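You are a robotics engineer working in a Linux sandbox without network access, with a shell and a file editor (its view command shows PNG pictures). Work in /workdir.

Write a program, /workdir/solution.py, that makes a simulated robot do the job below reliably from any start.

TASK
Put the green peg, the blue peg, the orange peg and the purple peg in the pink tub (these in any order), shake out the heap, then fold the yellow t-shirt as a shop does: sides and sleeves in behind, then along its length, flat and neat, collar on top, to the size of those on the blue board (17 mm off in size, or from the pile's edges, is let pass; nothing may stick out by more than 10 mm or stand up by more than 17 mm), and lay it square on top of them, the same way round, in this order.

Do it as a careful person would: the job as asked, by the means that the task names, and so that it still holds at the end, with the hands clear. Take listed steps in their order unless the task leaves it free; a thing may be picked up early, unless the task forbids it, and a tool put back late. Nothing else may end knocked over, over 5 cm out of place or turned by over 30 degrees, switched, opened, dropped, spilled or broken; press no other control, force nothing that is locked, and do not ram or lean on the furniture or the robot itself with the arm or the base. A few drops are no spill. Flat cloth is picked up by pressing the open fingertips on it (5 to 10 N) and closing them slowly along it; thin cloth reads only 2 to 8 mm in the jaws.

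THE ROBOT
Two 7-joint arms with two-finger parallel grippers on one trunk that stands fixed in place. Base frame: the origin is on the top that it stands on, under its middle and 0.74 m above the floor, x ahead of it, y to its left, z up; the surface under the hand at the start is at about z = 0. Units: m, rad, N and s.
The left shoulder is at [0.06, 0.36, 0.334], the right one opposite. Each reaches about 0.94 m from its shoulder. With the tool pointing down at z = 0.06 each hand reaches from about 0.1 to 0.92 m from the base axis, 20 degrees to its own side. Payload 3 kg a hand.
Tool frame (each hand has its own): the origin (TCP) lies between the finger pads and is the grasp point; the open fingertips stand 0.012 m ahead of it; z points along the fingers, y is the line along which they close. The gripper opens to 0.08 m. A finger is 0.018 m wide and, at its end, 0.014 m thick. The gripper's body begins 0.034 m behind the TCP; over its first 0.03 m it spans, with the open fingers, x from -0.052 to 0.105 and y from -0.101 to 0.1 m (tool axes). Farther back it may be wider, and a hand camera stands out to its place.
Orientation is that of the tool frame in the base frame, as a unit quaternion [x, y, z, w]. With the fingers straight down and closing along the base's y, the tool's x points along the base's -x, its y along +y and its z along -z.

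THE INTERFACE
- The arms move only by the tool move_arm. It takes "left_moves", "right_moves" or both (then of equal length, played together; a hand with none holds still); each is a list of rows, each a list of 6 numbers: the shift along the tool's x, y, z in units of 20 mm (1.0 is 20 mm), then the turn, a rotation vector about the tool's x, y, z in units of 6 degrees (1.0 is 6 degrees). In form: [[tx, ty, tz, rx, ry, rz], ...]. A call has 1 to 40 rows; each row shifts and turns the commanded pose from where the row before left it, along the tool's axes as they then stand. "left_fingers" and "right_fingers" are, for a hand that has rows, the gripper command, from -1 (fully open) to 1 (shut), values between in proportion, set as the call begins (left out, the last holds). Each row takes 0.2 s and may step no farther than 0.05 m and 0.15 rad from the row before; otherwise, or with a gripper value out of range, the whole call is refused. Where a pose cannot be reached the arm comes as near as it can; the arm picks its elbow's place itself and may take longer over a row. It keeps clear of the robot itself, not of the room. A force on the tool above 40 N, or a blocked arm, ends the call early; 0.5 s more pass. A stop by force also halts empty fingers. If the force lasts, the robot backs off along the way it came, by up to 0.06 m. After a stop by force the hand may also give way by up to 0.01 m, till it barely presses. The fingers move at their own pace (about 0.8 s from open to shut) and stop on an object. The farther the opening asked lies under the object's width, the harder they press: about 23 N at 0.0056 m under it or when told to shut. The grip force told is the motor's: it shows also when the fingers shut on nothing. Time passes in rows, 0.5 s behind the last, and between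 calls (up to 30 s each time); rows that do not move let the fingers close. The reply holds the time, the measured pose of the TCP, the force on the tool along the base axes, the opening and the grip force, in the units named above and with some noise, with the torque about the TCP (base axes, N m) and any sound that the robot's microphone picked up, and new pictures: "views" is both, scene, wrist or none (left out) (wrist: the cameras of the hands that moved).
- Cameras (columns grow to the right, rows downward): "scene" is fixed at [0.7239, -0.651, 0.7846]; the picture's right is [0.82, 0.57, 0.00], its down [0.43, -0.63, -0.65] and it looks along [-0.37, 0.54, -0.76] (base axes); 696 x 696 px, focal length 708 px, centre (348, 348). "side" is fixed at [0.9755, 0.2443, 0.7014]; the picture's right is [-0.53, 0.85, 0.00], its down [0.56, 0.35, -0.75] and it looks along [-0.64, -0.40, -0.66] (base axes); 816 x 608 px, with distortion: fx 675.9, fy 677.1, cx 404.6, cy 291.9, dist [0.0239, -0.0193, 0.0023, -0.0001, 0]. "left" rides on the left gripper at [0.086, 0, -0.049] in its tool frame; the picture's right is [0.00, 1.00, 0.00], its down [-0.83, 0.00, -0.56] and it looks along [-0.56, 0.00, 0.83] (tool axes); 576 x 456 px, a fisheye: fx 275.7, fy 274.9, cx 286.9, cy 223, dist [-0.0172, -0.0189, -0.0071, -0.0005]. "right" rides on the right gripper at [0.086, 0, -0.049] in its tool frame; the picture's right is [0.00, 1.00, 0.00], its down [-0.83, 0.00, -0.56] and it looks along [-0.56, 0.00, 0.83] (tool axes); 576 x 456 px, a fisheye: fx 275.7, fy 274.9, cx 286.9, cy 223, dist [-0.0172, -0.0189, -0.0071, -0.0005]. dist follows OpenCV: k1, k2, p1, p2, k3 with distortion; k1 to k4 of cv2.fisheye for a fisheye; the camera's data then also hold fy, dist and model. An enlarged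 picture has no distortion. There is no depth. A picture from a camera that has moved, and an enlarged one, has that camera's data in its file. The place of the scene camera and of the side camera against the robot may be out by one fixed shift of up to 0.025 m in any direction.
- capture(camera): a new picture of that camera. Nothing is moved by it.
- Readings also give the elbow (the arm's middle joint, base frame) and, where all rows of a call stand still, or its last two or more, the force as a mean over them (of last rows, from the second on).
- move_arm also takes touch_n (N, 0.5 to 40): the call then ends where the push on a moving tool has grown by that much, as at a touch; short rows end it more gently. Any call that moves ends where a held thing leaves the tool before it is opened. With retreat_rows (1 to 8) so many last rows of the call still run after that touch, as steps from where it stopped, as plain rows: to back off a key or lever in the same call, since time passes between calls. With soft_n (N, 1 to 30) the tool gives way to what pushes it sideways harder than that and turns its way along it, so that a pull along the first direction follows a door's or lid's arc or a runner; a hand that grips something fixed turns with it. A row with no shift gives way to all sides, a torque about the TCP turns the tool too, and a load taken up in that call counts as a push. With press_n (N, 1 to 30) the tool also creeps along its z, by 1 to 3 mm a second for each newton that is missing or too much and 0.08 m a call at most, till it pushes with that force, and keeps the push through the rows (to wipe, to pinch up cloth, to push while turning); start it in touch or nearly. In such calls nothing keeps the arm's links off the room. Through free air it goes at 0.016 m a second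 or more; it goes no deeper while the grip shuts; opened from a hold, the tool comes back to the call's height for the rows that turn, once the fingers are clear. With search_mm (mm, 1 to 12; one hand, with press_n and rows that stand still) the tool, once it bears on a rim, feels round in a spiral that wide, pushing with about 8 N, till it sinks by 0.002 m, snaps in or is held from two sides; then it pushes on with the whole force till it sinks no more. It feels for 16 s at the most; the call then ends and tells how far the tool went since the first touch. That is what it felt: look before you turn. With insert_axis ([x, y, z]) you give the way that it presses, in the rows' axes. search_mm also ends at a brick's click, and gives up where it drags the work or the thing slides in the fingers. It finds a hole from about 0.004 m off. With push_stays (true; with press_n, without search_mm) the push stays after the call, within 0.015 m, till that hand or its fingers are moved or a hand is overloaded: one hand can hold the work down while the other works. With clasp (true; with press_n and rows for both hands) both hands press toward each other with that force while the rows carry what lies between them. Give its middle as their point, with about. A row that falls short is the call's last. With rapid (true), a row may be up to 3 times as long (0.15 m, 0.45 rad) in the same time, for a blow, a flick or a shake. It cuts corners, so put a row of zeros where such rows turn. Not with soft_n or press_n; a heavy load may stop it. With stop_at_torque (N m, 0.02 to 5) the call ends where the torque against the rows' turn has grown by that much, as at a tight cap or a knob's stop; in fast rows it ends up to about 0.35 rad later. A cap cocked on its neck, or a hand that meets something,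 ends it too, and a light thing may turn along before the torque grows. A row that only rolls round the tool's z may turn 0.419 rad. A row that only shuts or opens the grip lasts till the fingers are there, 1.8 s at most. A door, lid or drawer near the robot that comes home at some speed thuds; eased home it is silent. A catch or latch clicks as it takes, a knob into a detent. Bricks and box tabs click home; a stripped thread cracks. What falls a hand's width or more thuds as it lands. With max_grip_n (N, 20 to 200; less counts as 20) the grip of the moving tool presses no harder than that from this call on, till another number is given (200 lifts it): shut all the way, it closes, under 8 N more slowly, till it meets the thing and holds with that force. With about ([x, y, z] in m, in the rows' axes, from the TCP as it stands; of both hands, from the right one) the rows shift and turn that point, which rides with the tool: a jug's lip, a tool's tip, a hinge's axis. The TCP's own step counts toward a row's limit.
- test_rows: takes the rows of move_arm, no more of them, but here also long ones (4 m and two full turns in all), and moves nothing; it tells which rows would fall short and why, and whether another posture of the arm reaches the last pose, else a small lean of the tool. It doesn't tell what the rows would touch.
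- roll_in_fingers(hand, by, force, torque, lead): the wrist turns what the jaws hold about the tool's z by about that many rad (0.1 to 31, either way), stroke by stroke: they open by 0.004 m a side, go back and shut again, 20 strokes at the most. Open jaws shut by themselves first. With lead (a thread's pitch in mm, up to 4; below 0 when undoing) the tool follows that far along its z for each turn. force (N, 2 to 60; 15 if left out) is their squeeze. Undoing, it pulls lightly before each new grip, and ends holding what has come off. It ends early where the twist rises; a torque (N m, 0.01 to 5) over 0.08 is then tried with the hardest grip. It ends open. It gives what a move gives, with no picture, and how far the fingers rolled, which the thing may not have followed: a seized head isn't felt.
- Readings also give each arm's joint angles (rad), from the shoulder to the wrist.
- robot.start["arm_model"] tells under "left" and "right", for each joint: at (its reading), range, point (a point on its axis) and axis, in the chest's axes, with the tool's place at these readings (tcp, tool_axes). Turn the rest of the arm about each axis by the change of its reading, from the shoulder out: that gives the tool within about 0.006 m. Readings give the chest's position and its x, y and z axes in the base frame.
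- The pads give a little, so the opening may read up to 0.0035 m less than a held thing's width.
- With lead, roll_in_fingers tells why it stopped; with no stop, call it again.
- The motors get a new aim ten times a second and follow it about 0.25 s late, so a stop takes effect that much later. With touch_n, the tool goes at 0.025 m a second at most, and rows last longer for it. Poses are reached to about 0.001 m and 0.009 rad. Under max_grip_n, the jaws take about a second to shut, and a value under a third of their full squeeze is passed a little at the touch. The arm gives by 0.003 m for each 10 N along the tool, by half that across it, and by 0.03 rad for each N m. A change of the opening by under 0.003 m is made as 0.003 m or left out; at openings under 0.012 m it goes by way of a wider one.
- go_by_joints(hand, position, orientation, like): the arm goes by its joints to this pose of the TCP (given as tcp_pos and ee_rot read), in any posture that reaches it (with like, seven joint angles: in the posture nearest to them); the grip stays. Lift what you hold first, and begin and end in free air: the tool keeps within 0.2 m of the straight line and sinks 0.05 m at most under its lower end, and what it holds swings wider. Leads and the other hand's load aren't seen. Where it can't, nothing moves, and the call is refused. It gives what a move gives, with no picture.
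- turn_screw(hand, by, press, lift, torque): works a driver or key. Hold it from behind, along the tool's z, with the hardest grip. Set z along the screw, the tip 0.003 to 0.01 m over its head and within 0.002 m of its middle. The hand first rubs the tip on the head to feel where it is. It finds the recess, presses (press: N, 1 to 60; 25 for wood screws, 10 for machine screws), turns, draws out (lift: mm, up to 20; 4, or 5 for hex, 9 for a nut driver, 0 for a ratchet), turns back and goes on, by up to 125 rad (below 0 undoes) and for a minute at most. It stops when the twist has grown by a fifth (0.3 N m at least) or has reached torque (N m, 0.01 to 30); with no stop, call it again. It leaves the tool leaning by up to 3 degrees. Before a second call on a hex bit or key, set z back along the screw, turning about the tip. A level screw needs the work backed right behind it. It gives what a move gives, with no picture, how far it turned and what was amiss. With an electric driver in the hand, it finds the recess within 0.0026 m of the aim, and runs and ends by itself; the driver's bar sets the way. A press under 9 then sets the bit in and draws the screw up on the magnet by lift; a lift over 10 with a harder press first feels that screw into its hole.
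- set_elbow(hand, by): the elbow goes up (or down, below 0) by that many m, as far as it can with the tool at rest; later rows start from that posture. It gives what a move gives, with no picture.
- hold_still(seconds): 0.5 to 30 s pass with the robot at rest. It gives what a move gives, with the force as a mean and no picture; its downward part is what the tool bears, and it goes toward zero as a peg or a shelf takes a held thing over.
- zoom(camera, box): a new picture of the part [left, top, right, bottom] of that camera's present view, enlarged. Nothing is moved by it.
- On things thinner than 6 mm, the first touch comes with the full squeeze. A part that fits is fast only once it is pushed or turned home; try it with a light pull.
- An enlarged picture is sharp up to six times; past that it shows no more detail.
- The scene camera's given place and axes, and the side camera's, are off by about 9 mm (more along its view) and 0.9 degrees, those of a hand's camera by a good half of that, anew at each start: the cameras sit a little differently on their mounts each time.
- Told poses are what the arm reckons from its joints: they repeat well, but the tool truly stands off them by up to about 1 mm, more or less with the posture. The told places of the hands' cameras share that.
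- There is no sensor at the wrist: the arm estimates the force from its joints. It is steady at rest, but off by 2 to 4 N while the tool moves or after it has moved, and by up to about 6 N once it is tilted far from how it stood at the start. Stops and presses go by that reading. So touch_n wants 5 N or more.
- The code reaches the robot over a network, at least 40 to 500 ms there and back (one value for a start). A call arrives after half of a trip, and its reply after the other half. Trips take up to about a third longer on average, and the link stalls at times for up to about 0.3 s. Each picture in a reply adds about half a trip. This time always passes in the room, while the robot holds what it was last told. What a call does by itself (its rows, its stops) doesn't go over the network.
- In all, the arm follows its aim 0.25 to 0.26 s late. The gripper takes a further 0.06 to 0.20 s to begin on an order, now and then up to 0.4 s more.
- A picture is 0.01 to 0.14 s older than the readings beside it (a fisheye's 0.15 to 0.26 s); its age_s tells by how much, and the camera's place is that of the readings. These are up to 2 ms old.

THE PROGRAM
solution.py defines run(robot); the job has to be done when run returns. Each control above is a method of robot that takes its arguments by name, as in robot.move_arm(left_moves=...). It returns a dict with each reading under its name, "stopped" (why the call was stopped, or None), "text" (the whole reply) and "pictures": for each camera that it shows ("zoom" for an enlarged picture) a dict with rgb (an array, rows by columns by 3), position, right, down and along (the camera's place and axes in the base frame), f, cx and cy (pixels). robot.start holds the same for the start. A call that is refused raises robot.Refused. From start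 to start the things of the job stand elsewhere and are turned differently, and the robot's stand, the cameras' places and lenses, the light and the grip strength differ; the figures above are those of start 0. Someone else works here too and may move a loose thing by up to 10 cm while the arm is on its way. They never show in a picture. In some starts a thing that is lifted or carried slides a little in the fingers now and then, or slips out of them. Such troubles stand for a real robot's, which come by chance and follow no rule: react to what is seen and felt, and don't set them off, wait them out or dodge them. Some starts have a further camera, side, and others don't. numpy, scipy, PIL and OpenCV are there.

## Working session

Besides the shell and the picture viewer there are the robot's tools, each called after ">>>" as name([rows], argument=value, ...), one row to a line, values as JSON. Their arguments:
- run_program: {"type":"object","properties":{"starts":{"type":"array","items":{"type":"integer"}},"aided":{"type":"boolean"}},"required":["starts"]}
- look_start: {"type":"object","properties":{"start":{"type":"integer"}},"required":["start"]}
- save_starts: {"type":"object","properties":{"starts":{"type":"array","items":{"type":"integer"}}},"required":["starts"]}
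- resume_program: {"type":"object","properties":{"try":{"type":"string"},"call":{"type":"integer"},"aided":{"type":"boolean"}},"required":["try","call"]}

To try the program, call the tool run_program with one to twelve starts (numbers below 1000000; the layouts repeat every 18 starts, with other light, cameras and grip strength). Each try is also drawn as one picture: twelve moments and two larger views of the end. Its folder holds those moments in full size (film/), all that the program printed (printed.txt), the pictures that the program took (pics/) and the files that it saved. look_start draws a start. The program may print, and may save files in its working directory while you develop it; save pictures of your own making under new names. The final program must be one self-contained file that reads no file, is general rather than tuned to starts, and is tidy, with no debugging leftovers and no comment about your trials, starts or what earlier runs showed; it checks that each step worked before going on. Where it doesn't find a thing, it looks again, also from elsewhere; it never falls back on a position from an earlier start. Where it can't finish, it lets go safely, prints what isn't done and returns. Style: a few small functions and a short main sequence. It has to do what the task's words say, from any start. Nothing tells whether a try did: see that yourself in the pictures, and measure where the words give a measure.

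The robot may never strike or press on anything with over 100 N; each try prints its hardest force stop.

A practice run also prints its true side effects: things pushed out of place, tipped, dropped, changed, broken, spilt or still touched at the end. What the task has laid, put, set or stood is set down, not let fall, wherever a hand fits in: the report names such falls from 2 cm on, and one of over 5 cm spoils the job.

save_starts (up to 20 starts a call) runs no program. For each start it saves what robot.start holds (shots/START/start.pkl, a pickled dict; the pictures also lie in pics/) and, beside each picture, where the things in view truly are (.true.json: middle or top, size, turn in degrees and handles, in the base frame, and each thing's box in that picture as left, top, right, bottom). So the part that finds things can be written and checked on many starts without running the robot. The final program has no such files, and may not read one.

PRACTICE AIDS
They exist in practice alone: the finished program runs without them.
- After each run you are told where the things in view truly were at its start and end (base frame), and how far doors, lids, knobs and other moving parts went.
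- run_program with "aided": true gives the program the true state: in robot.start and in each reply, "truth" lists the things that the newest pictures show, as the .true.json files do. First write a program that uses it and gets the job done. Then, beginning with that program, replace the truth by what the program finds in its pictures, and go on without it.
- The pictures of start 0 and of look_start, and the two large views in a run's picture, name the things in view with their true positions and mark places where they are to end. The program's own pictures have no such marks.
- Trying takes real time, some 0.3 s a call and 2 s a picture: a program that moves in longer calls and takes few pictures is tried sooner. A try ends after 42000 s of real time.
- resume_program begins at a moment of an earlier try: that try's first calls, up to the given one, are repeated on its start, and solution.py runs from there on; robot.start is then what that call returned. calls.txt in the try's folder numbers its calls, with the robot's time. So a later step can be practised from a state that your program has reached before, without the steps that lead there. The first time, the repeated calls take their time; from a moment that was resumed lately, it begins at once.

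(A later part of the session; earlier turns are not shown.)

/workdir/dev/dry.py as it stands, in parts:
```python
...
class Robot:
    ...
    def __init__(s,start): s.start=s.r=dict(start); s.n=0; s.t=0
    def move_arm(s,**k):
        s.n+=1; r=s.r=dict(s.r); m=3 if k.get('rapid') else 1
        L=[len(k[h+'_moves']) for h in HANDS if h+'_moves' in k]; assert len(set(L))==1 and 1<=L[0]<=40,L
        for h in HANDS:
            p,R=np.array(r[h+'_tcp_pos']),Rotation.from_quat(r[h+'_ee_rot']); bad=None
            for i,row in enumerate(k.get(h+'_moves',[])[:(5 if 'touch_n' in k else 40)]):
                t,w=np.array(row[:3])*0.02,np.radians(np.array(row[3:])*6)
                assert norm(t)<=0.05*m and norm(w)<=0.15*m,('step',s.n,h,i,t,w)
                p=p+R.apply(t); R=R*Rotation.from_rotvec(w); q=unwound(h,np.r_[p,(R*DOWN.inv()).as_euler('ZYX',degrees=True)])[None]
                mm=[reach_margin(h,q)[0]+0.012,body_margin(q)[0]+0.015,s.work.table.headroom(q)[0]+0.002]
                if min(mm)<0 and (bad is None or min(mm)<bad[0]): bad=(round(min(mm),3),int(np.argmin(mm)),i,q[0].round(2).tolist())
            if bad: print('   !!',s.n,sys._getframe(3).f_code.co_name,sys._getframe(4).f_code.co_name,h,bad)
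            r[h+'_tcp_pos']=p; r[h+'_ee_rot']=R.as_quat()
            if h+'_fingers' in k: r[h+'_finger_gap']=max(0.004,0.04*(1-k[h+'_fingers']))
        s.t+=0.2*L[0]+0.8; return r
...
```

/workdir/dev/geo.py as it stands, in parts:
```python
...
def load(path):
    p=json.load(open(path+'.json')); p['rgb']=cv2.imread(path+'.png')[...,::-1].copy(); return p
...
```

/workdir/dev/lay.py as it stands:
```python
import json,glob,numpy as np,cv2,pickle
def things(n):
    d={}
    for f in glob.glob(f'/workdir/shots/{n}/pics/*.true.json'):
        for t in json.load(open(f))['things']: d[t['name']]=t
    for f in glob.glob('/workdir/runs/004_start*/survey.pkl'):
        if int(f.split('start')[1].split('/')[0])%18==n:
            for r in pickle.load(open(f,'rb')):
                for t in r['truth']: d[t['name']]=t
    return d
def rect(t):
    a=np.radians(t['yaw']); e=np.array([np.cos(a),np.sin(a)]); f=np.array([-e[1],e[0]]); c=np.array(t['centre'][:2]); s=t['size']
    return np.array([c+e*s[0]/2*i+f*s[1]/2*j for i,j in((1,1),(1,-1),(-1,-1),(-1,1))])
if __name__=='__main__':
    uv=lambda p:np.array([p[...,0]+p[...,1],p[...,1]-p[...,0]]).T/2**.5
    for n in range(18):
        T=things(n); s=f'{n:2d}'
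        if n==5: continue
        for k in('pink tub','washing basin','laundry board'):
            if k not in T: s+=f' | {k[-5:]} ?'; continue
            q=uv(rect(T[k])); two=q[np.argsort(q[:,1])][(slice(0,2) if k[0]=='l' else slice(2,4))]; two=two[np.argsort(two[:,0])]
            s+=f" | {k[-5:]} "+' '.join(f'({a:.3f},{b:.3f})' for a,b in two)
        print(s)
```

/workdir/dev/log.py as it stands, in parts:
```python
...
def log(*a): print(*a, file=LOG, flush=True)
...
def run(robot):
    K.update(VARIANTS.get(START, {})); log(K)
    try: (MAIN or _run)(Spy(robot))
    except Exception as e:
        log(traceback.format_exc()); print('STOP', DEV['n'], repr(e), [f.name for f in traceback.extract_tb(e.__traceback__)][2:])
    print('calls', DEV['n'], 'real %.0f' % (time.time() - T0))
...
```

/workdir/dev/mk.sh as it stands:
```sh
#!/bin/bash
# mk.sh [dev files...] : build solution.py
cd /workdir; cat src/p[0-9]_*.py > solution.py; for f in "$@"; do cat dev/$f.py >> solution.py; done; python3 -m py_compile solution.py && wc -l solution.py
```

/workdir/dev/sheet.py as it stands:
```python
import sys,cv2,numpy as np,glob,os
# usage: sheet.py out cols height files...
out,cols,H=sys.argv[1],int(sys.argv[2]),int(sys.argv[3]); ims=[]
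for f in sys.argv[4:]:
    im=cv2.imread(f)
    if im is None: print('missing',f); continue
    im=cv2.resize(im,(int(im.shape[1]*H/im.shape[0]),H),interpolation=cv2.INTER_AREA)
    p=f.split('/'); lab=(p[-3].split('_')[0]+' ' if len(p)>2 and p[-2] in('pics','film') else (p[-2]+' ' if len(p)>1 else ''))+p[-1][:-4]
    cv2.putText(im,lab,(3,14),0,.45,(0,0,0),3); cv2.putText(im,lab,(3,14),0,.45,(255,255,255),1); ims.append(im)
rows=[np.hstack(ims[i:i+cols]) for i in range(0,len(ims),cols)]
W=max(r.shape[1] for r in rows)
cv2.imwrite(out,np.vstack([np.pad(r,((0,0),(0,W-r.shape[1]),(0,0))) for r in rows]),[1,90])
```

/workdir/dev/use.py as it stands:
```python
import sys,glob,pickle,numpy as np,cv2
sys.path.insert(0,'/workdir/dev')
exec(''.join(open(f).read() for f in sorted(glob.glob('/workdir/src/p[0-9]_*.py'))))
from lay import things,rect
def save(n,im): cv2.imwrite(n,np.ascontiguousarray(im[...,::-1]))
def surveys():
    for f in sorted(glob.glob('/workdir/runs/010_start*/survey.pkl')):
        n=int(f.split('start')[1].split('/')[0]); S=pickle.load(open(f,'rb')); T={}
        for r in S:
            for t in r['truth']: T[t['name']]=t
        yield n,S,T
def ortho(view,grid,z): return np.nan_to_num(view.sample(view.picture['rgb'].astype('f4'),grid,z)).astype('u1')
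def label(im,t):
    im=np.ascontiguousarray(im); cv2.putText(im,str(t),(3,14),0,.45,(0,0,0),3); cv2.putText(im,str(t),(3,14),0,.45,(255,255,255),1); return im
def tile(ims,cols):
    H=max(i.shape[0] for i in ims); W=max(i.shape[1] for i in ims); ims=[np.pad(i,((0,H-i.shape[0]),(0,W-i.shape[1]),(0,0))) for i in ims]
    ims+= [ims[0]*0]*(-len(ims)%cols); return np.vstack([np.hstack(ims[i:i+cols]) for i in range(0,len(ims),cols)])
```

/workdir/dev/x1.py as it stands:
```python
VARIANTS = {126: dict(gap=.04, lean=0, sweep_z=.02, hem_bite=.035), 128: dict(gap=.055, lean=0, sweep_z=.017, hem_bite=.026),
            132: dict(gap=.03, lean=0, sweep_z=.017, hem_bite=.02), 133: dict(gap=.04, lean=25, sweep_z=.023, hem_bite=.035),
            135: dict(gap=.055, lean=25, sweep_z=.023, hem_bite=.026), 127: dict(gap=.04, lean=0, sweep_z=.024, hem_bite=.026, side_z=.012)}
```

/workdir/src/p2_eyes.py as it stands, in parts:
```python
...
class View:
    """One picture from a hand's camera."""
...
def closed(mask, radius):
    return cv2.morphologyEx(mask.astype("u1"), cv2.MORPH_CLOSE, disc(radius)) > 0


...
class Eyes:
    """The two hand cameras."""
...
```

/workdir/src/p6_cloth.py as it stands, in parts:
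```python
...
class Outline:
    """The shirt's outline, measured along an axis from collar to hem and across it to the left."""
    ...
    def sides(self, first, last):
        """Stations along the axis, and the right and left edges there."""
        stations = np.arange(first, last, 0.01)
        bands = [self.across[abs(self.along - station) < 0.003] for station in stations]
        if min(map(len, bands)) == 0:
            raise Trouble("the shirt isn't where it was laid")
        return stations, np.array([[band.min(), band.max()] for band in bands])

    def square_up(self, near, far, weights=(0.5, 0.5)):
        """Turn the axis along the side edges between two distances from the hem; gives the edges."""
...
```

```bash
cd /workdir
sed -n '/spread/,$p' runs/011_start127/log.txt | grep -v SHIRT | cut -c1-330 | head -24; grep -A2 PLAN runs/011_start127/log.txt | tail -3 | cut -c1-600;  echo; sed -n '/lay_flat/,$p' runs/011_start135/log.txt | cut -c1-300 | sed 's/move_arm //; s/do_shirt\///' | grep -v '^ *left\|^ *right' | head -75
```

```text
50 move_arm spread/pinch/follow/play t=169.3 real=842  | l5 [0.3941, -0.2087, 0.0143] [-61, 0, 0] F[0.0, -1.1, 3.6] g0.0499 0.0 el[0.25, 0.14, 0.49] | r5 [0.5398, -0.5751, 0.015] [120, 0, 0] F[-0.4, 0.8, 2.6] g0.0502 0.1 el[0.31, -0.36, 0.54]
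51 move_arm spread/pinch/follow/play t=171.5 real=894  | l1 [0.394, -0.2087, 0.0141] [-60, 0, 0] F[-0.8, -1.4, 5.9] g0.0048 37.2 el[0.24, 0.14, 0.49] | r1 [0.5395, -0.5748, 0.0147] [120, 0, 0] F[-1.0, 2.4, 5.1] g0.0035 35.9 el[0.31, -0.36, 0.54]
52 move_arm do_shirt/spread/follow/play t=176.6 real=1013  | l16 [0.2942, 0.0364, 0.4601] [-45, 0, 0] F[-0.7, -0.5, -0.6] g0.0051 25.8 el[-0.02, 0.4, 0.65] | r16 [0.5271, -0.1958, 0.4584] [135, 0, 0] F[0.3, 2.2, 0.8] g0.0035 25.0 el[0.08, -0.38, 0.66]
53 move_arm do_shirt/spread/follow/play t=180.7 real=1097  | l9 [0.2395, 0.0942, 0.4596] [-45, 0, 0] F[1.6, -4.9, 0.4] g0.0051 26.1 el[-0.08, 0.45, 0.61] | r9 [0.5854, -0.2515, 0.4587] [135, 0, 0] F[-3.7, 2.7, -1.1] g0.0035 25.2 el[0.12, -0.36, 0.66]
54 move_arm do_shirt/spread/follow/play t=182.3 real=1128  | l1 [0.245, 0.09, 0.4607] [-45, 0, 0] F[0.3, -3.6, 0.4] g0.0051 25.7 el[-0.08, 0.44, 0.62] | r1 [0.5806, -0.245, 0.4603] [135, 0, 0] F[-0.2, 2.1, -0.1] g0.0035 24.6 el[0.12, -0.36, 0.66]
55 move_arm do_shirt/spread/shake/play t=185.0 real=1185  | l8 [0.2448, 0.0899, 0.4606] [-45, 0, 0] F[0.0, -0.6, 0.2] g0.0051 26.2 el[-0.08, 0.44, 0.62] | r8 [0.58, -0.2447, 0.4609] [135, 0, 0] F[-0.6, 1.9, -1.7] g0.0035 25.1 el[0.12, -0.36, 0.66]
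56 move_arm spread/lay_snapped/follow/play t=187.4 real=1237  | l6 [0.401, 0.2447, 0.3695] [-45, 0, 0] F[-0.8, -1.9, -0.6] g0.0051 26.0 el[-0.04, 0.42, 0.64] | r6 [0.736, -0.0905, 0.3693] [135, 0, 0] F[-0.8, 2.4, -0.3] g0.0035 25.2 el[0.28, -0.23, 0.54]
57 move_arm lay_snapped/lay_down/follow/play t=191.2 real=1328 stopped in row 13 (right hand): the force on the tool passed its limit at 60 N (the readings are from after the stop); the commanded pose is now the measured one | l13 [0.1772, 0.0222, 0.0544] [-45, 0, 0] F[-0.9, -2.0, 0.8] g0.0048 25.6 el[0.13, 0.24, 0.63] | r13 [0.
       ['stops so far: 1, the hardest at 60 N', 'stopped in row 13 (right hand): the force on the tool passed its limit at 60 N (the readings are from after the stop); the commanded pose is now the measured one']
Traceback (most recent call last):
  File "solution.py", line 934, in run
    try: (MAIN or _run)(Spy(robot))
         ~~~~~~~~~~~~~~^^^^^^^^^^^^
  File "solution.py", line 880, in run
    do_shirt(work, put_pegs_away(work))
    ~~~~~~~~^^^^^^^^^^^^^^^^^^^^^^^^^^^
  File "solution.py", line 861, in do_shirt
    spread(work, Outline(work.look(middle), middle, line), hem, yaw)
    ~~~~~~^^^^^^^^^^^^^^^^^^^^^^^^^^^^^^^^^^^^^^^^^^^^^^^^^^^^^^^^^^
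  File "solution.py", line 793, in spread
    lay_down(arms, part(ways, 3), 0.06)
    ~~~~~~~~^^^^^^^^^^^^^^^^^^^^^^^^^^^
  File "solution.py", line 929, in lay_snapped
    return _lay(arms, ways, *a, **k)

64 lay_flat/pinch/follow/play t=211.5 real=1549  | l5 [0.3362, 0.149, 0.0158] [-36, 10, 0] F[-0.7, 1.7, 6.0] g0.0462 0.1 el[0.28, 0.39, 0.57] | r5 [0.5911, 0.0056, 0.0142] [-36, 0, 0] F[-1.8, -0.4, 0.0] g0.0448 0.6 el[0.25, -0.14, 0.49]
65 lay_flat/pinch/follow/play t=213.2 real=1578  | l1 [0.3351, 0.1482, 0.0154] [-37, 10, 0] F[0.5, -1.6, 10.8] g0.0048 2.0 el[0.28, 0.4, 0.57] | r1 [0.5899, 0.0058, 0.0136] [-37, 0, 0] F[-1.7, -0.8, 2.0] g0.0032 1.9 el[0.25, -0.14, 0.49]
      SHIRT {'centre': [0.371, -0.065, 0.009], 'corners': [[0.588, 0.009, 0.0], [0.325, 0.161, 0.007], [0.151, -0.022, 0.005], [0.518, -0.284, 0.01]], 'top_z': 0.032, 'own_corners': [[0.583, 0.013, 0.006], [0.332, 0.16, 0.001], [0.178, 0.025, 0.001], [0.511, -0.274, 0.019]], 'lies_open': 0.65, 'neck
66 lay_flat/follow/play t=217.0 real=1639  | l12 [0.2652, 0.0207, 0.498] [-40, 0, 1] F[0.4, 0.6, -1.3] g0.0019 28.3 el[0.17, 0.48, 0.61] | r12 [0.488, -0.1672, 0.4982] [-40, 0, 0] F[-0.3, 0.1, -1.6] g0.0021 33.0 el[0.08, -0.42, 0.65]
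67 lay_flat/shake/play t=219.6 real=1681  | l8 [0.2662, 0.021, 0.4986] [-40, 0, 0] F[1.3, 0.7, 0.2] g0.0019 28.2 el[0.17, 0.48, 0.62] | r8 [0.4883, -0.1671, 0.4987] [-40, 0, 0] F[-0.2, -1.5, -1.6] g0.0021 32.7 el[0.08, -0.42, 0.65]
      SHIRT {'centre': [0.37, -0.071, 0.267], 'corners': [[0.52, -0.168, 0.152], [0.243, 0.059, 0.14], [0.201, 0.028, 0.15], [0.472, -0.215, 0.13]], 'top_z': 0.499, 'own_corners': [[0.481, -0.161, 0.491], [0.266, 0.034, 0.484], [0.213, 0.036, 0.142], [0.506, -0.163, 0.152]], 'lies_open': 0.18, 'neck
68 lay_flat/lay_snapped/follow/play t=222.0 real=1715  | l6 [0.12, -0.1533, 0.4694] [-40, 0, 0] F[0.9, 0.7, -1.2] g0.0019 27.9 el[0.1, 0.33, 0.66] | r6 [0.3428, -0.3389, 0.4699] [-40, 0, 0] F[-0.3, -0.4, -1.3] g0.0021 33.2 el[-0.06, -0.57, 0.56]
      SHIRT {'centre': [0.212, -0.257, 0.238], 'corners': [[0.359, -0.359, 0.122], [0.088, -0.135, 0.106], [0.039, -0.17, 0.126], [0.308, -0.404, 0.105]], 'top_z': 0.469, 'own_corners': [[0.336, -0.333, 0.462], [0.121, -0.141, 0.455], [0.05, -0.161, 0.117], [0.345, -0.352, 0.122]], 'lies_open': 0.21
69 lay_snapped/lay_down/follow/play t=227.2 real=1796  | l20 [0.4079, 0.189, 0.022] [-40, 10, -25] F[2.2, -0.2, 0.6] g0.0019 28.2 el[0.29, 0.51, 0.51] | r20 [0.6318, 0.0034, 0.0247] [-40, 0, -25] F[-1.9, 1.1, 1.3] g0.0021 33.2 el[0.29, -0.13, 0.39]
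      SHIRT {'centre': [0.372, -0.065, 0.006], 'corners': [[0.626, 0.002, 0.012], [0.4, 0.198, 0.007], [0.169, -0.107, 0.008], [0.422, -0.288, 0.017]], 'top_z': 0.035, 'own_corners': [[0.622, 0.008, 0.017], [0.4, 0.198, 0.007], [0.207, -0.006, 0.001], [0.44, -0.23, 0.009]], 'lies_open': 0.9, 'neck':
70 lay_snapped/lay_down/follow/play t=229.2 real=1826  | l1 [0.4087, 0.1902, 0.0231] [-40, 10, -25] F[1.1, 0.0, -0.2] g0.0158 0.0 el[0.28, 0.52, 0.51] | r1 [0.6297, 0.0044, 0.0224] [-40, 0, -25] F[-0.3, -0.9, -1.7] g0.0162 0.0 el[0.29, -0.13, 0.39]
71 lay_snapped/lay_down/follow/play t=231.5 real=1844  | l4 [0.4378, 0.2235, 0.0232] [-40, 10, -25] F[1.2, 0.6, 0.4] g0.0158 0.1 el[0.28, 0.53, 0.51] | r4 [0.6591, 0.0383, 0.0232] [-40, -5, -15] F[0.1, -0.9, -2.0] g0.0162 0.1 el[0.28, -0.13, 0.38]
72 lay_snapped/lay_down/follow/play t=233.2 real=1849  | l5 [0.4383, 0.2251, 0.1202] [-40, 0, 0] F[0.0, 0.5, -0.4] g0.0158 0.0 el[0.18, 0.44, 0.63] | r5 [0.6588, 0.0381, 0.12] [-40, 0, 0] F[-0.2, -0.5, -2.0] g0.0162 0.1 el[0.25, -0.14, 0.49]
73 look/go/travel/play t=237.4 real=1864  | l17 [0.2997, 0.6591, 0.3216] [0, 0, 0] F[0.3, 0.3, -0.3] g0.0158 0.0 el[-0.16, 0.51, 0.53] | r17 [0.4758, 0.0268, 0.4233] [43, 22, 0] F[-0.1, -1.3, -3.1] g0.0162 0.1 el[0.17, -0.22, 0.61]
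      SHIRT {'centre': [0.372, -0.065, 0.006], 'corners': [[0.629, 0.02, 0.014], [0.399, 0.204, 0.012], [0.168, -0.095, 0.005], [0.422, -0.288, 0.017]], 'top_z': 0.035, 'own_corners': [[0.628, 0.015, 0.006], [0.405, 0.199, 0.004], [0.207, -0.006, 0.001], [0.44, -0.23, 0.009]], 'lies_open': 0.91, 'ne
74 zoom look_saved/look t=None real=1868 
       ['1.41 times; it has an f, cx and cy of its own']
      SHIRT {'centre': [0.372, -0.065, 0.006], 'corners': [[0.629, 0.02, 0.014], [0.399, 0.204, 0.012], [0.168, -0.095, 0.005], [0.422, -0.288, 0.017]], 'top_z': 0.035, 'own_corners': [[0.628, 0.015, 0.006], [0.405, 0.199, 0.004], [0.207, -0.006, 0.001], [0.44, -0.23, 0.009]], 'lies_open': 0.91, 'ne
   PLAN lack 0.002
75 pinch/go/travel/play t=244.8 real=1885  | l19 [0.4439, 0.1546, 0.1224] [-131, 0, 0] F[0.5, 0.0, 0.0] g0.0549 0.2 el[0.25, 0.52, 0.54] | r19 [0.1926, -0.1329, 0.12] [49, 10, -10] F[-0.2, -0.2, -1.2] g0.055 0.1 el[0.07, -0.37, 0.66]
76 fold_under/pinch/follow/play t=249.0 real=1904  | l5 [0.442, 0.1545, 0.0147] [-131, 0, 0] F[0.4, 1.3, 3.1] g0.055 0.1 el[0.31, 0.5, 0.49] | r5 [0.1934, -0.1325, 0.0154] [49, 5, 0] F[-1.0, 0.5, 4.2] g0.055 0.5 el[-0.09, -0.17, 0.56]
77 fold_under/pinch/follow/play t=251.2 real=1946  | l1 [0.4413, 0.1537, 0.0147] [-131, 0, 0] F[0.0, -1.3, 6.0] g0.003 31.8 el[0.31, 0.5, 0.49] | r1 [0.1942, -0.1335, 0.0156] [49, 5, 0] F[-0.1, 1.4, 6.5] g0.0034 33.6 el[-0.09, -0.17, 0.56]
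      SHIRT {'centre': [0.364, -0.06, 0.007], 'corners': [[0.618, 0.021, 0.003], [0.422, 0.187, 0.012], [0.174, -0.153, 0.005], [0.405, -0.279, 0.016]], 'top_z': 0.033, 'own_corners': [[0.618, 0.021, 0.003], [0.426, 0.182, 0.002], [0.205, -0.012, 0.001], [0.44, -0.228, 0.009]], 'lies_open': 0.84, 'n
78 fold_under/lay_snapped/follow/play t=254.1 real=2001  | l7 [0.5618, 0.0517, 0.1573] [-131, 0, 0] F[1.1, -0.5, -1.3] g0.003 32.5 el[0.33, 0.44, 0.5] | r7 [0.313, -0.2368, 0.1578] [49, 10, 0] F[-1.1, 0.0, -1.6] g0.0034 32.8 el[-0.08, -0.21, 0.59]
      SHIRT {'centre': [0.43, -0.118, 0.061], 'corners': [[0.622, 0.022, 0.01], [0.555, 0.069, 0.103], [0.273, -0.253, 0.028], [0.405, -0.28, 0.015]], 'top_z': 0.166, 'own_corners': [[0.622, 0.016, 0.002], [0.562, 0.059, 0.103], [0.315, -0.185, 0.021], [0.44, -0.228, 0.009]], 'lies_open': 0.33, 'nec
79 lay_snapped/lay_down/follow/play t=256.9 real=2049  | l8 [0.4596, 0.1401, 0.0265] [-131, 0, -5] F[1.0, -1.0, 0.0] g0.003 32.4 el[0.32, 0.49, 0.49] | r8 [0.2111, -0.1486, 0.0255] [49, 0, -25] F[-0.4, -1.5, 0.1] g0.0034 33.1 el[-0.15, -0.19, 0.52]
      SHIRT {'centre': [0.39, -0.082, 0.01], 'corners': [[0.622, 0.022, 0.01], [0.465, 0.152, 0.002], [0.198, -0.171, 0.011], [0.405, -0.28, 0.015]], 'top_z': 0.035, 'own_corners': [[0.621, 0.016, 0.003], [0.488, 0.125, 0.011], [0.299, -0.167, 0.004], [0.44, -0.228, 0.009]], 'lies_open': 0.65, 'neck
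80 lay_snapped/lay_down/follow/play t=258.9 real=2079  | l1 [0.4603, 0.1382, 0.0256] [-131, 0, -5] F[0.9, 0.2, 0.3] g0.016 0.0 el[0.32, 0.49, 0.49] | r1 [0.2113, -0.1494, 0.0252] [49, 0, -25] F[-0.1, -1.2, 0.2] g0.0163 0.0 el[-0.15, -0.19, 0.52]
81 lay_snapped/lay_down/follow/play t=260.9 real=2105  | l4 [0.4254, 0.1678, 0.0264] [-131, 0, -5] F[0.1, 0.1, -0.2] g0.016 0.0 el[0.3, 0.5, 0.5] | r4 [0.1784, -0.1191, 0.0274] [49, 5, -25] F[0.4, -1.9, -1.1] g0.0163 0.0 el[-0.13, -0.21, 0.55]
82 lay_snapped/lay_down/follow/play t=262.6 real=2119  | l5 [0.427, 0.1677, 0.12] [-131, 0, 0] F[0.2, 0.3, 0.8] g0.016 0.1 el[0.24, 0.53, 0.55] | r5 [0.1777, -0.1202, 0.1188] [49, 10, 0] F[-0.8, -0.3, -3.7] g0.0163 0.1 el[-0.08, -0.31, 0.62]
83 look/go/travel/play t=267.2 real=2133  | l19 [0.297, 0.6595, 0.3178] [0, 0, 0] F[-0.2, -0.1, 0.2] g0.016 0.1 el[-0.16, 0.5, 0.54] | r19 [0.4757, 0.0261, 0.4221] [43, 22, 0] F[-1.8, -0.5, -2.1] g0.0163 0.1 el[0.25, -0.3, 0.59]
      SHIRT {'centre': [0.387, -0.079, 0.008], 'corners': [[0.622, 0.022, 0.01], [0.445, 0.168, 0.002], [0.178, -0.131, 0.013], [0.405, -0.28, 0.015]], 'top_z': 0.032, 'own_corners': [[0.621, 0.016, 0.003], [0.486, 0.126, 0.012], [0.299, -0.167, 0.003], [0.44, -0.228, 0.009]], 'lies_open': 0.7, 'nec
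84 zoom look_saved/look t=None real=2136 
       ['1.40 times; it has an f, cx and cy of its own']
      SHIRT {'centre': [0.387, -0.079, 0.008], 'corners': [[0.622, 0.022, 0.01], [0.445, 0.168, 0.002], [0.178, -0.131, 0.013], [0.405, -0.28, 0.015]], 'top_z': 0.032, 'own_corners': [[0.621, 0.016, 0.003], [0.486, 0.126, 0.012], [0.299, -0.167, 0.003], [0.44, -0.228, 0.009]], 'lies_open': 0.7, 'nec
   PLAN lack 0.002
85 pinch/go/travel/play t=274.5 real=2152  | l20 [0.5832, 0.0374, 0.1198] [-131, 0, 0] F[0.8, -0.7, -1.1] g0.055 0.0 el[0.35, 0.43, 0.47] | r20 [0.3273, -0.2535, 0.1216] [49, 6, 0] F[0.5, 0.5, -0.5] g0.0554 0.0 el[0.02, -0.28, 0.65]
86 fold_under/pinch/follow/play t=277.2 real=2166  | l5 [0.5839, 0.0397, 0.0152] [-131, 0, 0] F[0.0, 0.7, 0.8] g0.055 0.0 el[0.37, 0.41, 0.42] | r5 [0.3302, -0.2517, 0.0148] [49, 0, 0] F[-1.2, -0.6, 4.8] g0.0554 0.1 el[0.05, -0.11, 0.54]
87 fold_under/pinch/follow/play t=278.8 real=2193  | l1 [0.5846, 0.0386, 0.0149] [-131, 0, 0] F[1.6, -0.9, 4.3] g0.0141 0.6 el[0.37, 0.41, 0.42] | r1 [0.3305, -0.2517, 0.0148] [49, 0, 0] F[-1.2, 0.5, 5.6] g0.0157 0.5 el[0.05, -0.11, 0.54]
      SHIRT {'centre': [0.389, -0.082, 0.009], 'corners': [[0.61, 0.026, 0.001], [0.453, 0.165, 0.008], [0.183, -0.136, 0.006], [0.403, -0.271, 0.005]], 'top_z': 0.031, 'own_corners': [[0.61, 0.026, 0.001], [0.494, 0.119, 0.009], [0.299, -0.168, 0.002], [0.439, -0.23, 0.009]], 'lies_open': 0.66, 'ne
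88 fold_under/lay_snapped/follow/play t=282.2 real=2260  | l7 [0.4649, 0.1426, 0.1587] [-131, 0, 0] F[0.3, 0.1, -0.2] g0.003 33.3 el[0.25, 0.53, 0.54] | r7 [0.2103, -0.1473, 0.1572] [49, 10, -10] F[0.0, -1.4, -2.2] g0.0038 31.7 el[-0.2, -0.29, 0.52]
      SHIRT {'centre': [0.329, -0.032, 0.06], 'corners': [[0.491, 0.121, 0.013], [0.451, 0.166, 0.002], [0.17, -0.17, 0.021], [0.314, -0.174, 0.002]], 'top_z': 0.167, 'own_corners': [[0.472, 0.146, 0.118], [0.491, 0.121, 0.013], [0.303, -0.17, 0.003], [0.293, -0.14, 0.037]], 'lies_open': 0.25, 'neck
89 lay_snapped/lay_down/follow/play t=285.9 real=2335  | l9 [0.5651, 0.0557, 0.025] [-131, 0, 5] F[-0.2, -0.7, -0.4] g0.003 33.0 el[0.36, 0.44, 0.44] | r9 [0.3117, -0.2356, 0.027] [49, 0, 25] F[-2.0, 1.0, -0.2] g0.0038 31.8 el[0.12, -0.15, 0.58]
      SHIRT {'centre': [0.369, -0.066, 0.011], 'corners': [[0.576, 0.063, 0.001], [0.451, 0.166, 0.002], [0.177, -0.137, 0.01], [0.294, -0.251, 0.022]], 'top_z': 0.037, 'own_corners': [[0.554, 0.074, 0.001], [0.492, 0.12, 0.012], [0.303, -0.17, 0.002], [0.308, -0.146, 0.016]], 'lies_open': 0.5, 'nec
90 lay_snapped/lay_down/follow/play t=287.9 real=2363  | l1 [0.565, 0.0557, 0.0259] [-131, 0, 5] F[0.5, 0.0, -1.0] g0.0162 0.1 el[0.36, 0.44, 0.44] | r1 [0.3119, -0.2363, 0.0252] [49, 0, 25] F[-2.3, -0.2, -0.9] g0.0158 0.0 el[0.12, -0.15, 0.58]
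91 lay_snapped/lay_down/follow/play t=289.4 real=2382  | l4 [0.5992, 0.0252, 0.0257] [-131, 0, 5] F[1.1, 1.0, -0.9] g0.0162 0.1 el[0.37, 0.41, 0.42] | r4 [0.345, -0.2661, 0.0262] [49, 0, 25] F[-1.4, 1.9, -1.4] g0.0158 0.1 el[0.15, -0.14, 0.56]
92 lay_snapped/lay_down/follow/play t=291.2 real=2397  | l5 [0.5996, 0.0252, 0.1205] [-131, 0, 0] F[0.2, 0.4, -0.6] g0.0162 0.1 el[0.36, 0.41, 0.46] | r5 [0.3451, -0.265, 0.1195] [49, 5, 0] F[-0.7, 0.1, -0.9] g0.0158 0.0 el[-0.03, -0.15, 0.57]
93 look/go/travel/play t=296.0 real=2411  | l20 [0.2974, 0.6586, 0.3209] [0, 0, 0] F[1.4, -0.2, 0.1] g0.0162 0.1 el[-0.15, 0.49, 0.54] | r20 [0.4751, 0.0272, 0.4215] [43, 22, 0] F[-0.6, -0.7, -1.9] g0.0158 0.0 el[0.12, -0.12, 0.55]
      SHIRT {'centre': [0.374, -0.071, 0.01], 'corners': [[0.603, 0.031, 0.011], [0.456, 0.163, 0.008], [0.178, -0.138, 0.01], [0.313, -0.261, 0.01]], 'top_z': 0.03, 'own_corners': [[0.57, 0.056, 0.002], [0.495, 0.116, 0.01], [0.303, -0.17, 0.003], [0.309, -0.146, 0.016]], 'lies_open': 0.55, 'neck':
94 zoom look_saved/look t=None real=2414 
       ['1.40 times; it has an f, cx and cy of its own']
      SHIRT {'centre': [0.374, -0.071, 0.01], 'corners': [[0.603, 0.031, 0.011], [0.456, 0.163, 0.008], [0.178, -0.138, 0.01], [0.313, -0.261, 0.01]], 'top_z': 0.03, 'own_corners': [[0.57, 0.056, 0.002], [0.495, 0.116, 0.01], [0.303, -0.17, 0.003], [0.309, -0.146, 0.016]], 'lies_open': 0.55, 'neck':
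   PLAN lack 0.001
95 pinch/go/travel/play t=303.4 real=2435  | l20 [0.3492, 0.0603, 0.1613] [-41, 0, 0] F[0.9, -0.2, -0.6] g0.0451 0.0 el[0.12, 0.33, 0.65] | r20 [0.4412, -0.1093, 0.1652] [130, 1, 0] F[-0.4, 0.3, -0.7] g0.045 0.0 el[0.07, -0.22, 0.63]
       ['left hand out of reach, approached as far as the arm can: row 17 (row 17: the arm would meet the other arm; short by 0.025 m and 0.017 rad)']
Traceback (most recent call last):
  File "solution.py", line 934, in run
    try: (MAIN or _run)(Spy(robot))
         ~~~~~~~~~~~~~~^^^^^^^^^^^^
  File "solution.py", line 880, in run
    do_shirt(work, put_pegs_away(work))
    ~~~~~~~~^^^^^^^^^^^^^^^^^^^^^^^^^^^
  File "solution.py", line 870, in do_shirt
    fold_length(work, strip, 0.222)
    ~~~~~~~~~~~^^^^^^^^^^^^^^^^^^^^
  File "solution.py", line 837, in fold_length
    fold_under(work, grips, strip.yaw, strip.along.max() - line + 0.03, strip.yaw + 90, 0.045, K["sweep_z"] + 0.012, PINCH_Z + 0.002)
    ~~~~~~~~~~^^^^^^^^^^^^^^^^^^^^^^^^^^^^^^^^^^^^^^^^^^^^^^^^^^^^^^^^^^^^^^^^^^^^^^^^^^^^^^^^^^^^^^^^^^^^^^^^^^^^^^^^^^^^^^^^^^^^^^^
  File "solution.py", line 822, in fold_under
    lay_down(work.arms, pinch(work, ways, gap))
                        ~~~~~^^^^^^^^^^^^^^^^^
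  File "solution.py", line 680, in pinch
    work.go({hand: way[0] for hand, way in ways.items()}, opening=gap)
    ~~~~~~~^^^^^^^^^^^^^^^^^^^^^^^^^^^^^^^^^^^^^^^^^^^^^^^^^^^^^^^^^^^
  File "solution.py", line 518, in go
```

```bash
cd /workdir; python3 dev/sheet.py dev/v/a.jpg 4 400 runs/011_start135/pics/*_zoom.png $(ls runs/011_start126/pics/*_right.png | tail -1) $(ls runs/011_start132/pics/*_right.png | tail -1)
```

```text
(no output)
```

View /workdir/dev/v/a.jpg

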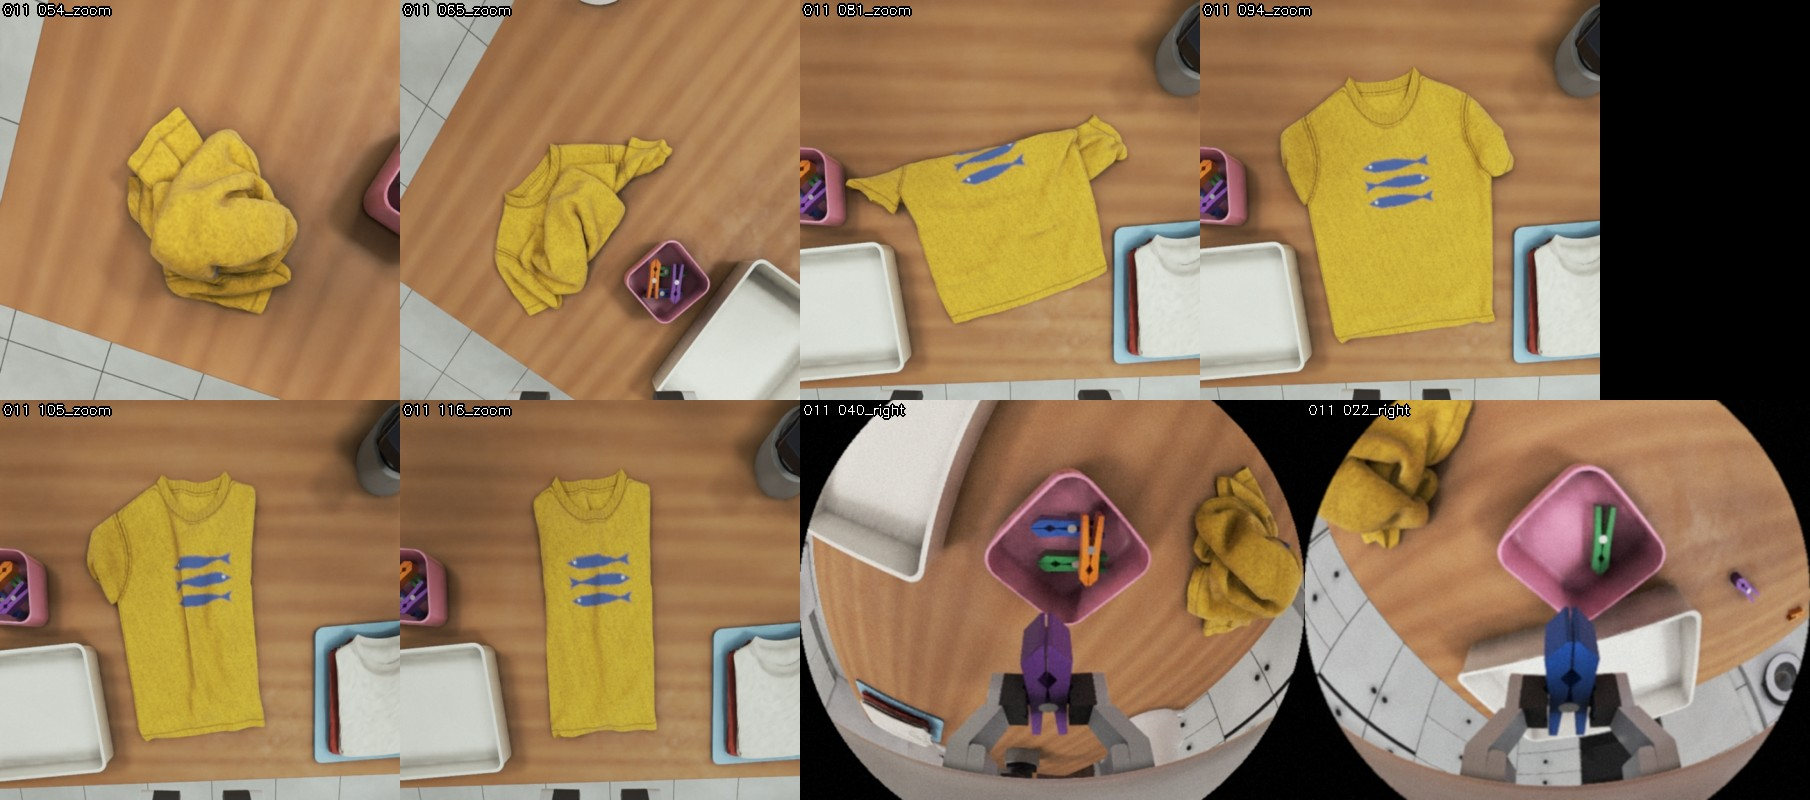

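```bash
cd /workdir
cat > dev/looks.py <<'E'
from use import *
def load_look(f):
    pic,hand,q,err,tc,middle,truth=pickle.load(open(f,'rb')); e=Eyes(); e.error=err; e.table_colour=tc
    return View(e,hand,pic,Rotation.from_quat(q)),middle,truth
def looks(run): return [load_look(f) for f in sorted(glob.glob(f'/workdir/runs/{run}/look*.pkl'))]
E
cd dev; python3 - <<'E'
from looks import *
L=looks('011_start135'); ims=[]
for v,m,t in L[3:]:
    o=Outline(v,m,50); e=o.square_up(0.03,0.2); st,ed=o.sides(o.along.min()+0.045,o.along.max()-0.01)
    print('yaw %.1f'%o.yaw,'len %.3f'%np.ptp(o.along),'edges',e.round(3),'\n R',(ed[::3,0]*1000).round(),'\n L',(ed[::3,1]*1000).round(),'\n W',(np.diff(ed[::3])[:,0]*1000).round())
    print(' truth',[(np.array(c[:2])@o.axes.T).round(3).tolist() for c in t['own_corners']+[t['neck']]],'hem',o.along.max().round(3),'collar',o.along.min().round(3))
E
cd ..; grep -h -B1 -A3 "would fall" runs/007_start*/printed.txt runs/009*/log.txt | head -12 | cut -c1-400; ls runs/011_start135/pics | grep png | tail -42 | tr '\n' ' '; cd runs/011_start135/pics; python3 ../../../dev/sheet.py ../../../dev/v/a.jpg 4 340 $(ls *_left.png *_right.png | sort | tail -22 | head -20)
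```

```text
yaw 49.2 len 0.453 edges [-0.485 -0.165] 
 R [-463. -515. -518. -516. -505. -489. -489. -488. -488. -485. -483. -483.
 -482. -480.] 
 L [-197. -167. -140. -130. -123. -161. -163. -162. -164. -165. -165. -168.
 -170. -166.] 
 W [266. 348. 378. 386. 382. 328. 326. 326. 324. 320. 318. 314. 312. 314.]
 truth [[0.422, -0.466], [0.415, -0.177], [0.131, -0.161], [0.113, -0.483], [-0.007, -0.333]] hem 0.431 collar -0.022
yaw 49.7 len 0.446 edges [-0.474 -0.234] 
 R [-455. -499. -513. -511. -495. -474. -474. -474. -474. -474. -473. -475.
 -475. -471.] 
 L [-215. -219. -225. -229. -231. -232. -234. -234. -234. -234. -235. -235.
 -231. -231.] 
 W [240. 280. 288. 282. 264. 242. 240. 240. 240. 240. 238. 240. 244. 240.]
 truth [[0.414, -0.463], [0.411, -0.289], [0.066, -0.336], [0.111, -0.483], [-0.007, -0.314]] hem 0.423 collar -0.024
yaw 45.0 len 0.454 edges [-0.413 -0.212] 
 R [-417. -413. -410. -409. -409. -406. -408. -411. -412. -414. -413. -415.
 -414. -413.] 
 L [-220. -220. -221. -220. -220. -215. -217. -216. -213. -213. -212. -211.
 -211. -206.] 
 W [197. 193. 189. 189. 189. 191. 191. 195. 199. 201. 201. 203. 203. 207.]
 truth [[0.443, -0.364], [0.432, -0.268], [0.094, -0.334], [0.115, -0.322], [0.011, -0.322]] hem 0.453 collar -0.001
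u0.0 y225 p-15 [([109, 127], ['right hand out of reach, approached as far as the arm can: row 27 (row 27: the arm would m'])]
{'stopped': None, 'text': 'right hand would fall short: row 2 (row 2: joint 7 at its end (1 is at the shoulder); short by 0.62 m and 0.0 rad; no clear posture reaches the last pose from here)', 'right hand would fall short': 'row 2 (row 2: joint 7 at its end (1 is at the shoulder); short by 0.62 m and 0.0 rad; no clear posture reaches the last pose from here)', 'truth': [{'name': 'green peg', 'cen
080_left.png 080_right.png 081_zoom.png 085_left.png 085_right.png 085_scene.png 087_left.png 087_right.png 087_scene.png 088_left.png 088_right.png 088_scene.png 089_left.png 089_right.png 089_scene.png 093_left.png 093_right.png 094_zoom.png 098_left.png 098_right.png 098_scene.png 099_left.png 099_right.png 099_scene.png 100_left.png 100_right.png 100_scene.png 104_left.png 104_right.png 105_zoom.png 109_left.png 109_right.png 109_scene.png 110_left.png 110_right.png 110_scene.png 111_left.png 111_right.png 111_scene.png 115_left.png 115_right.png 116_zoom.png 
```

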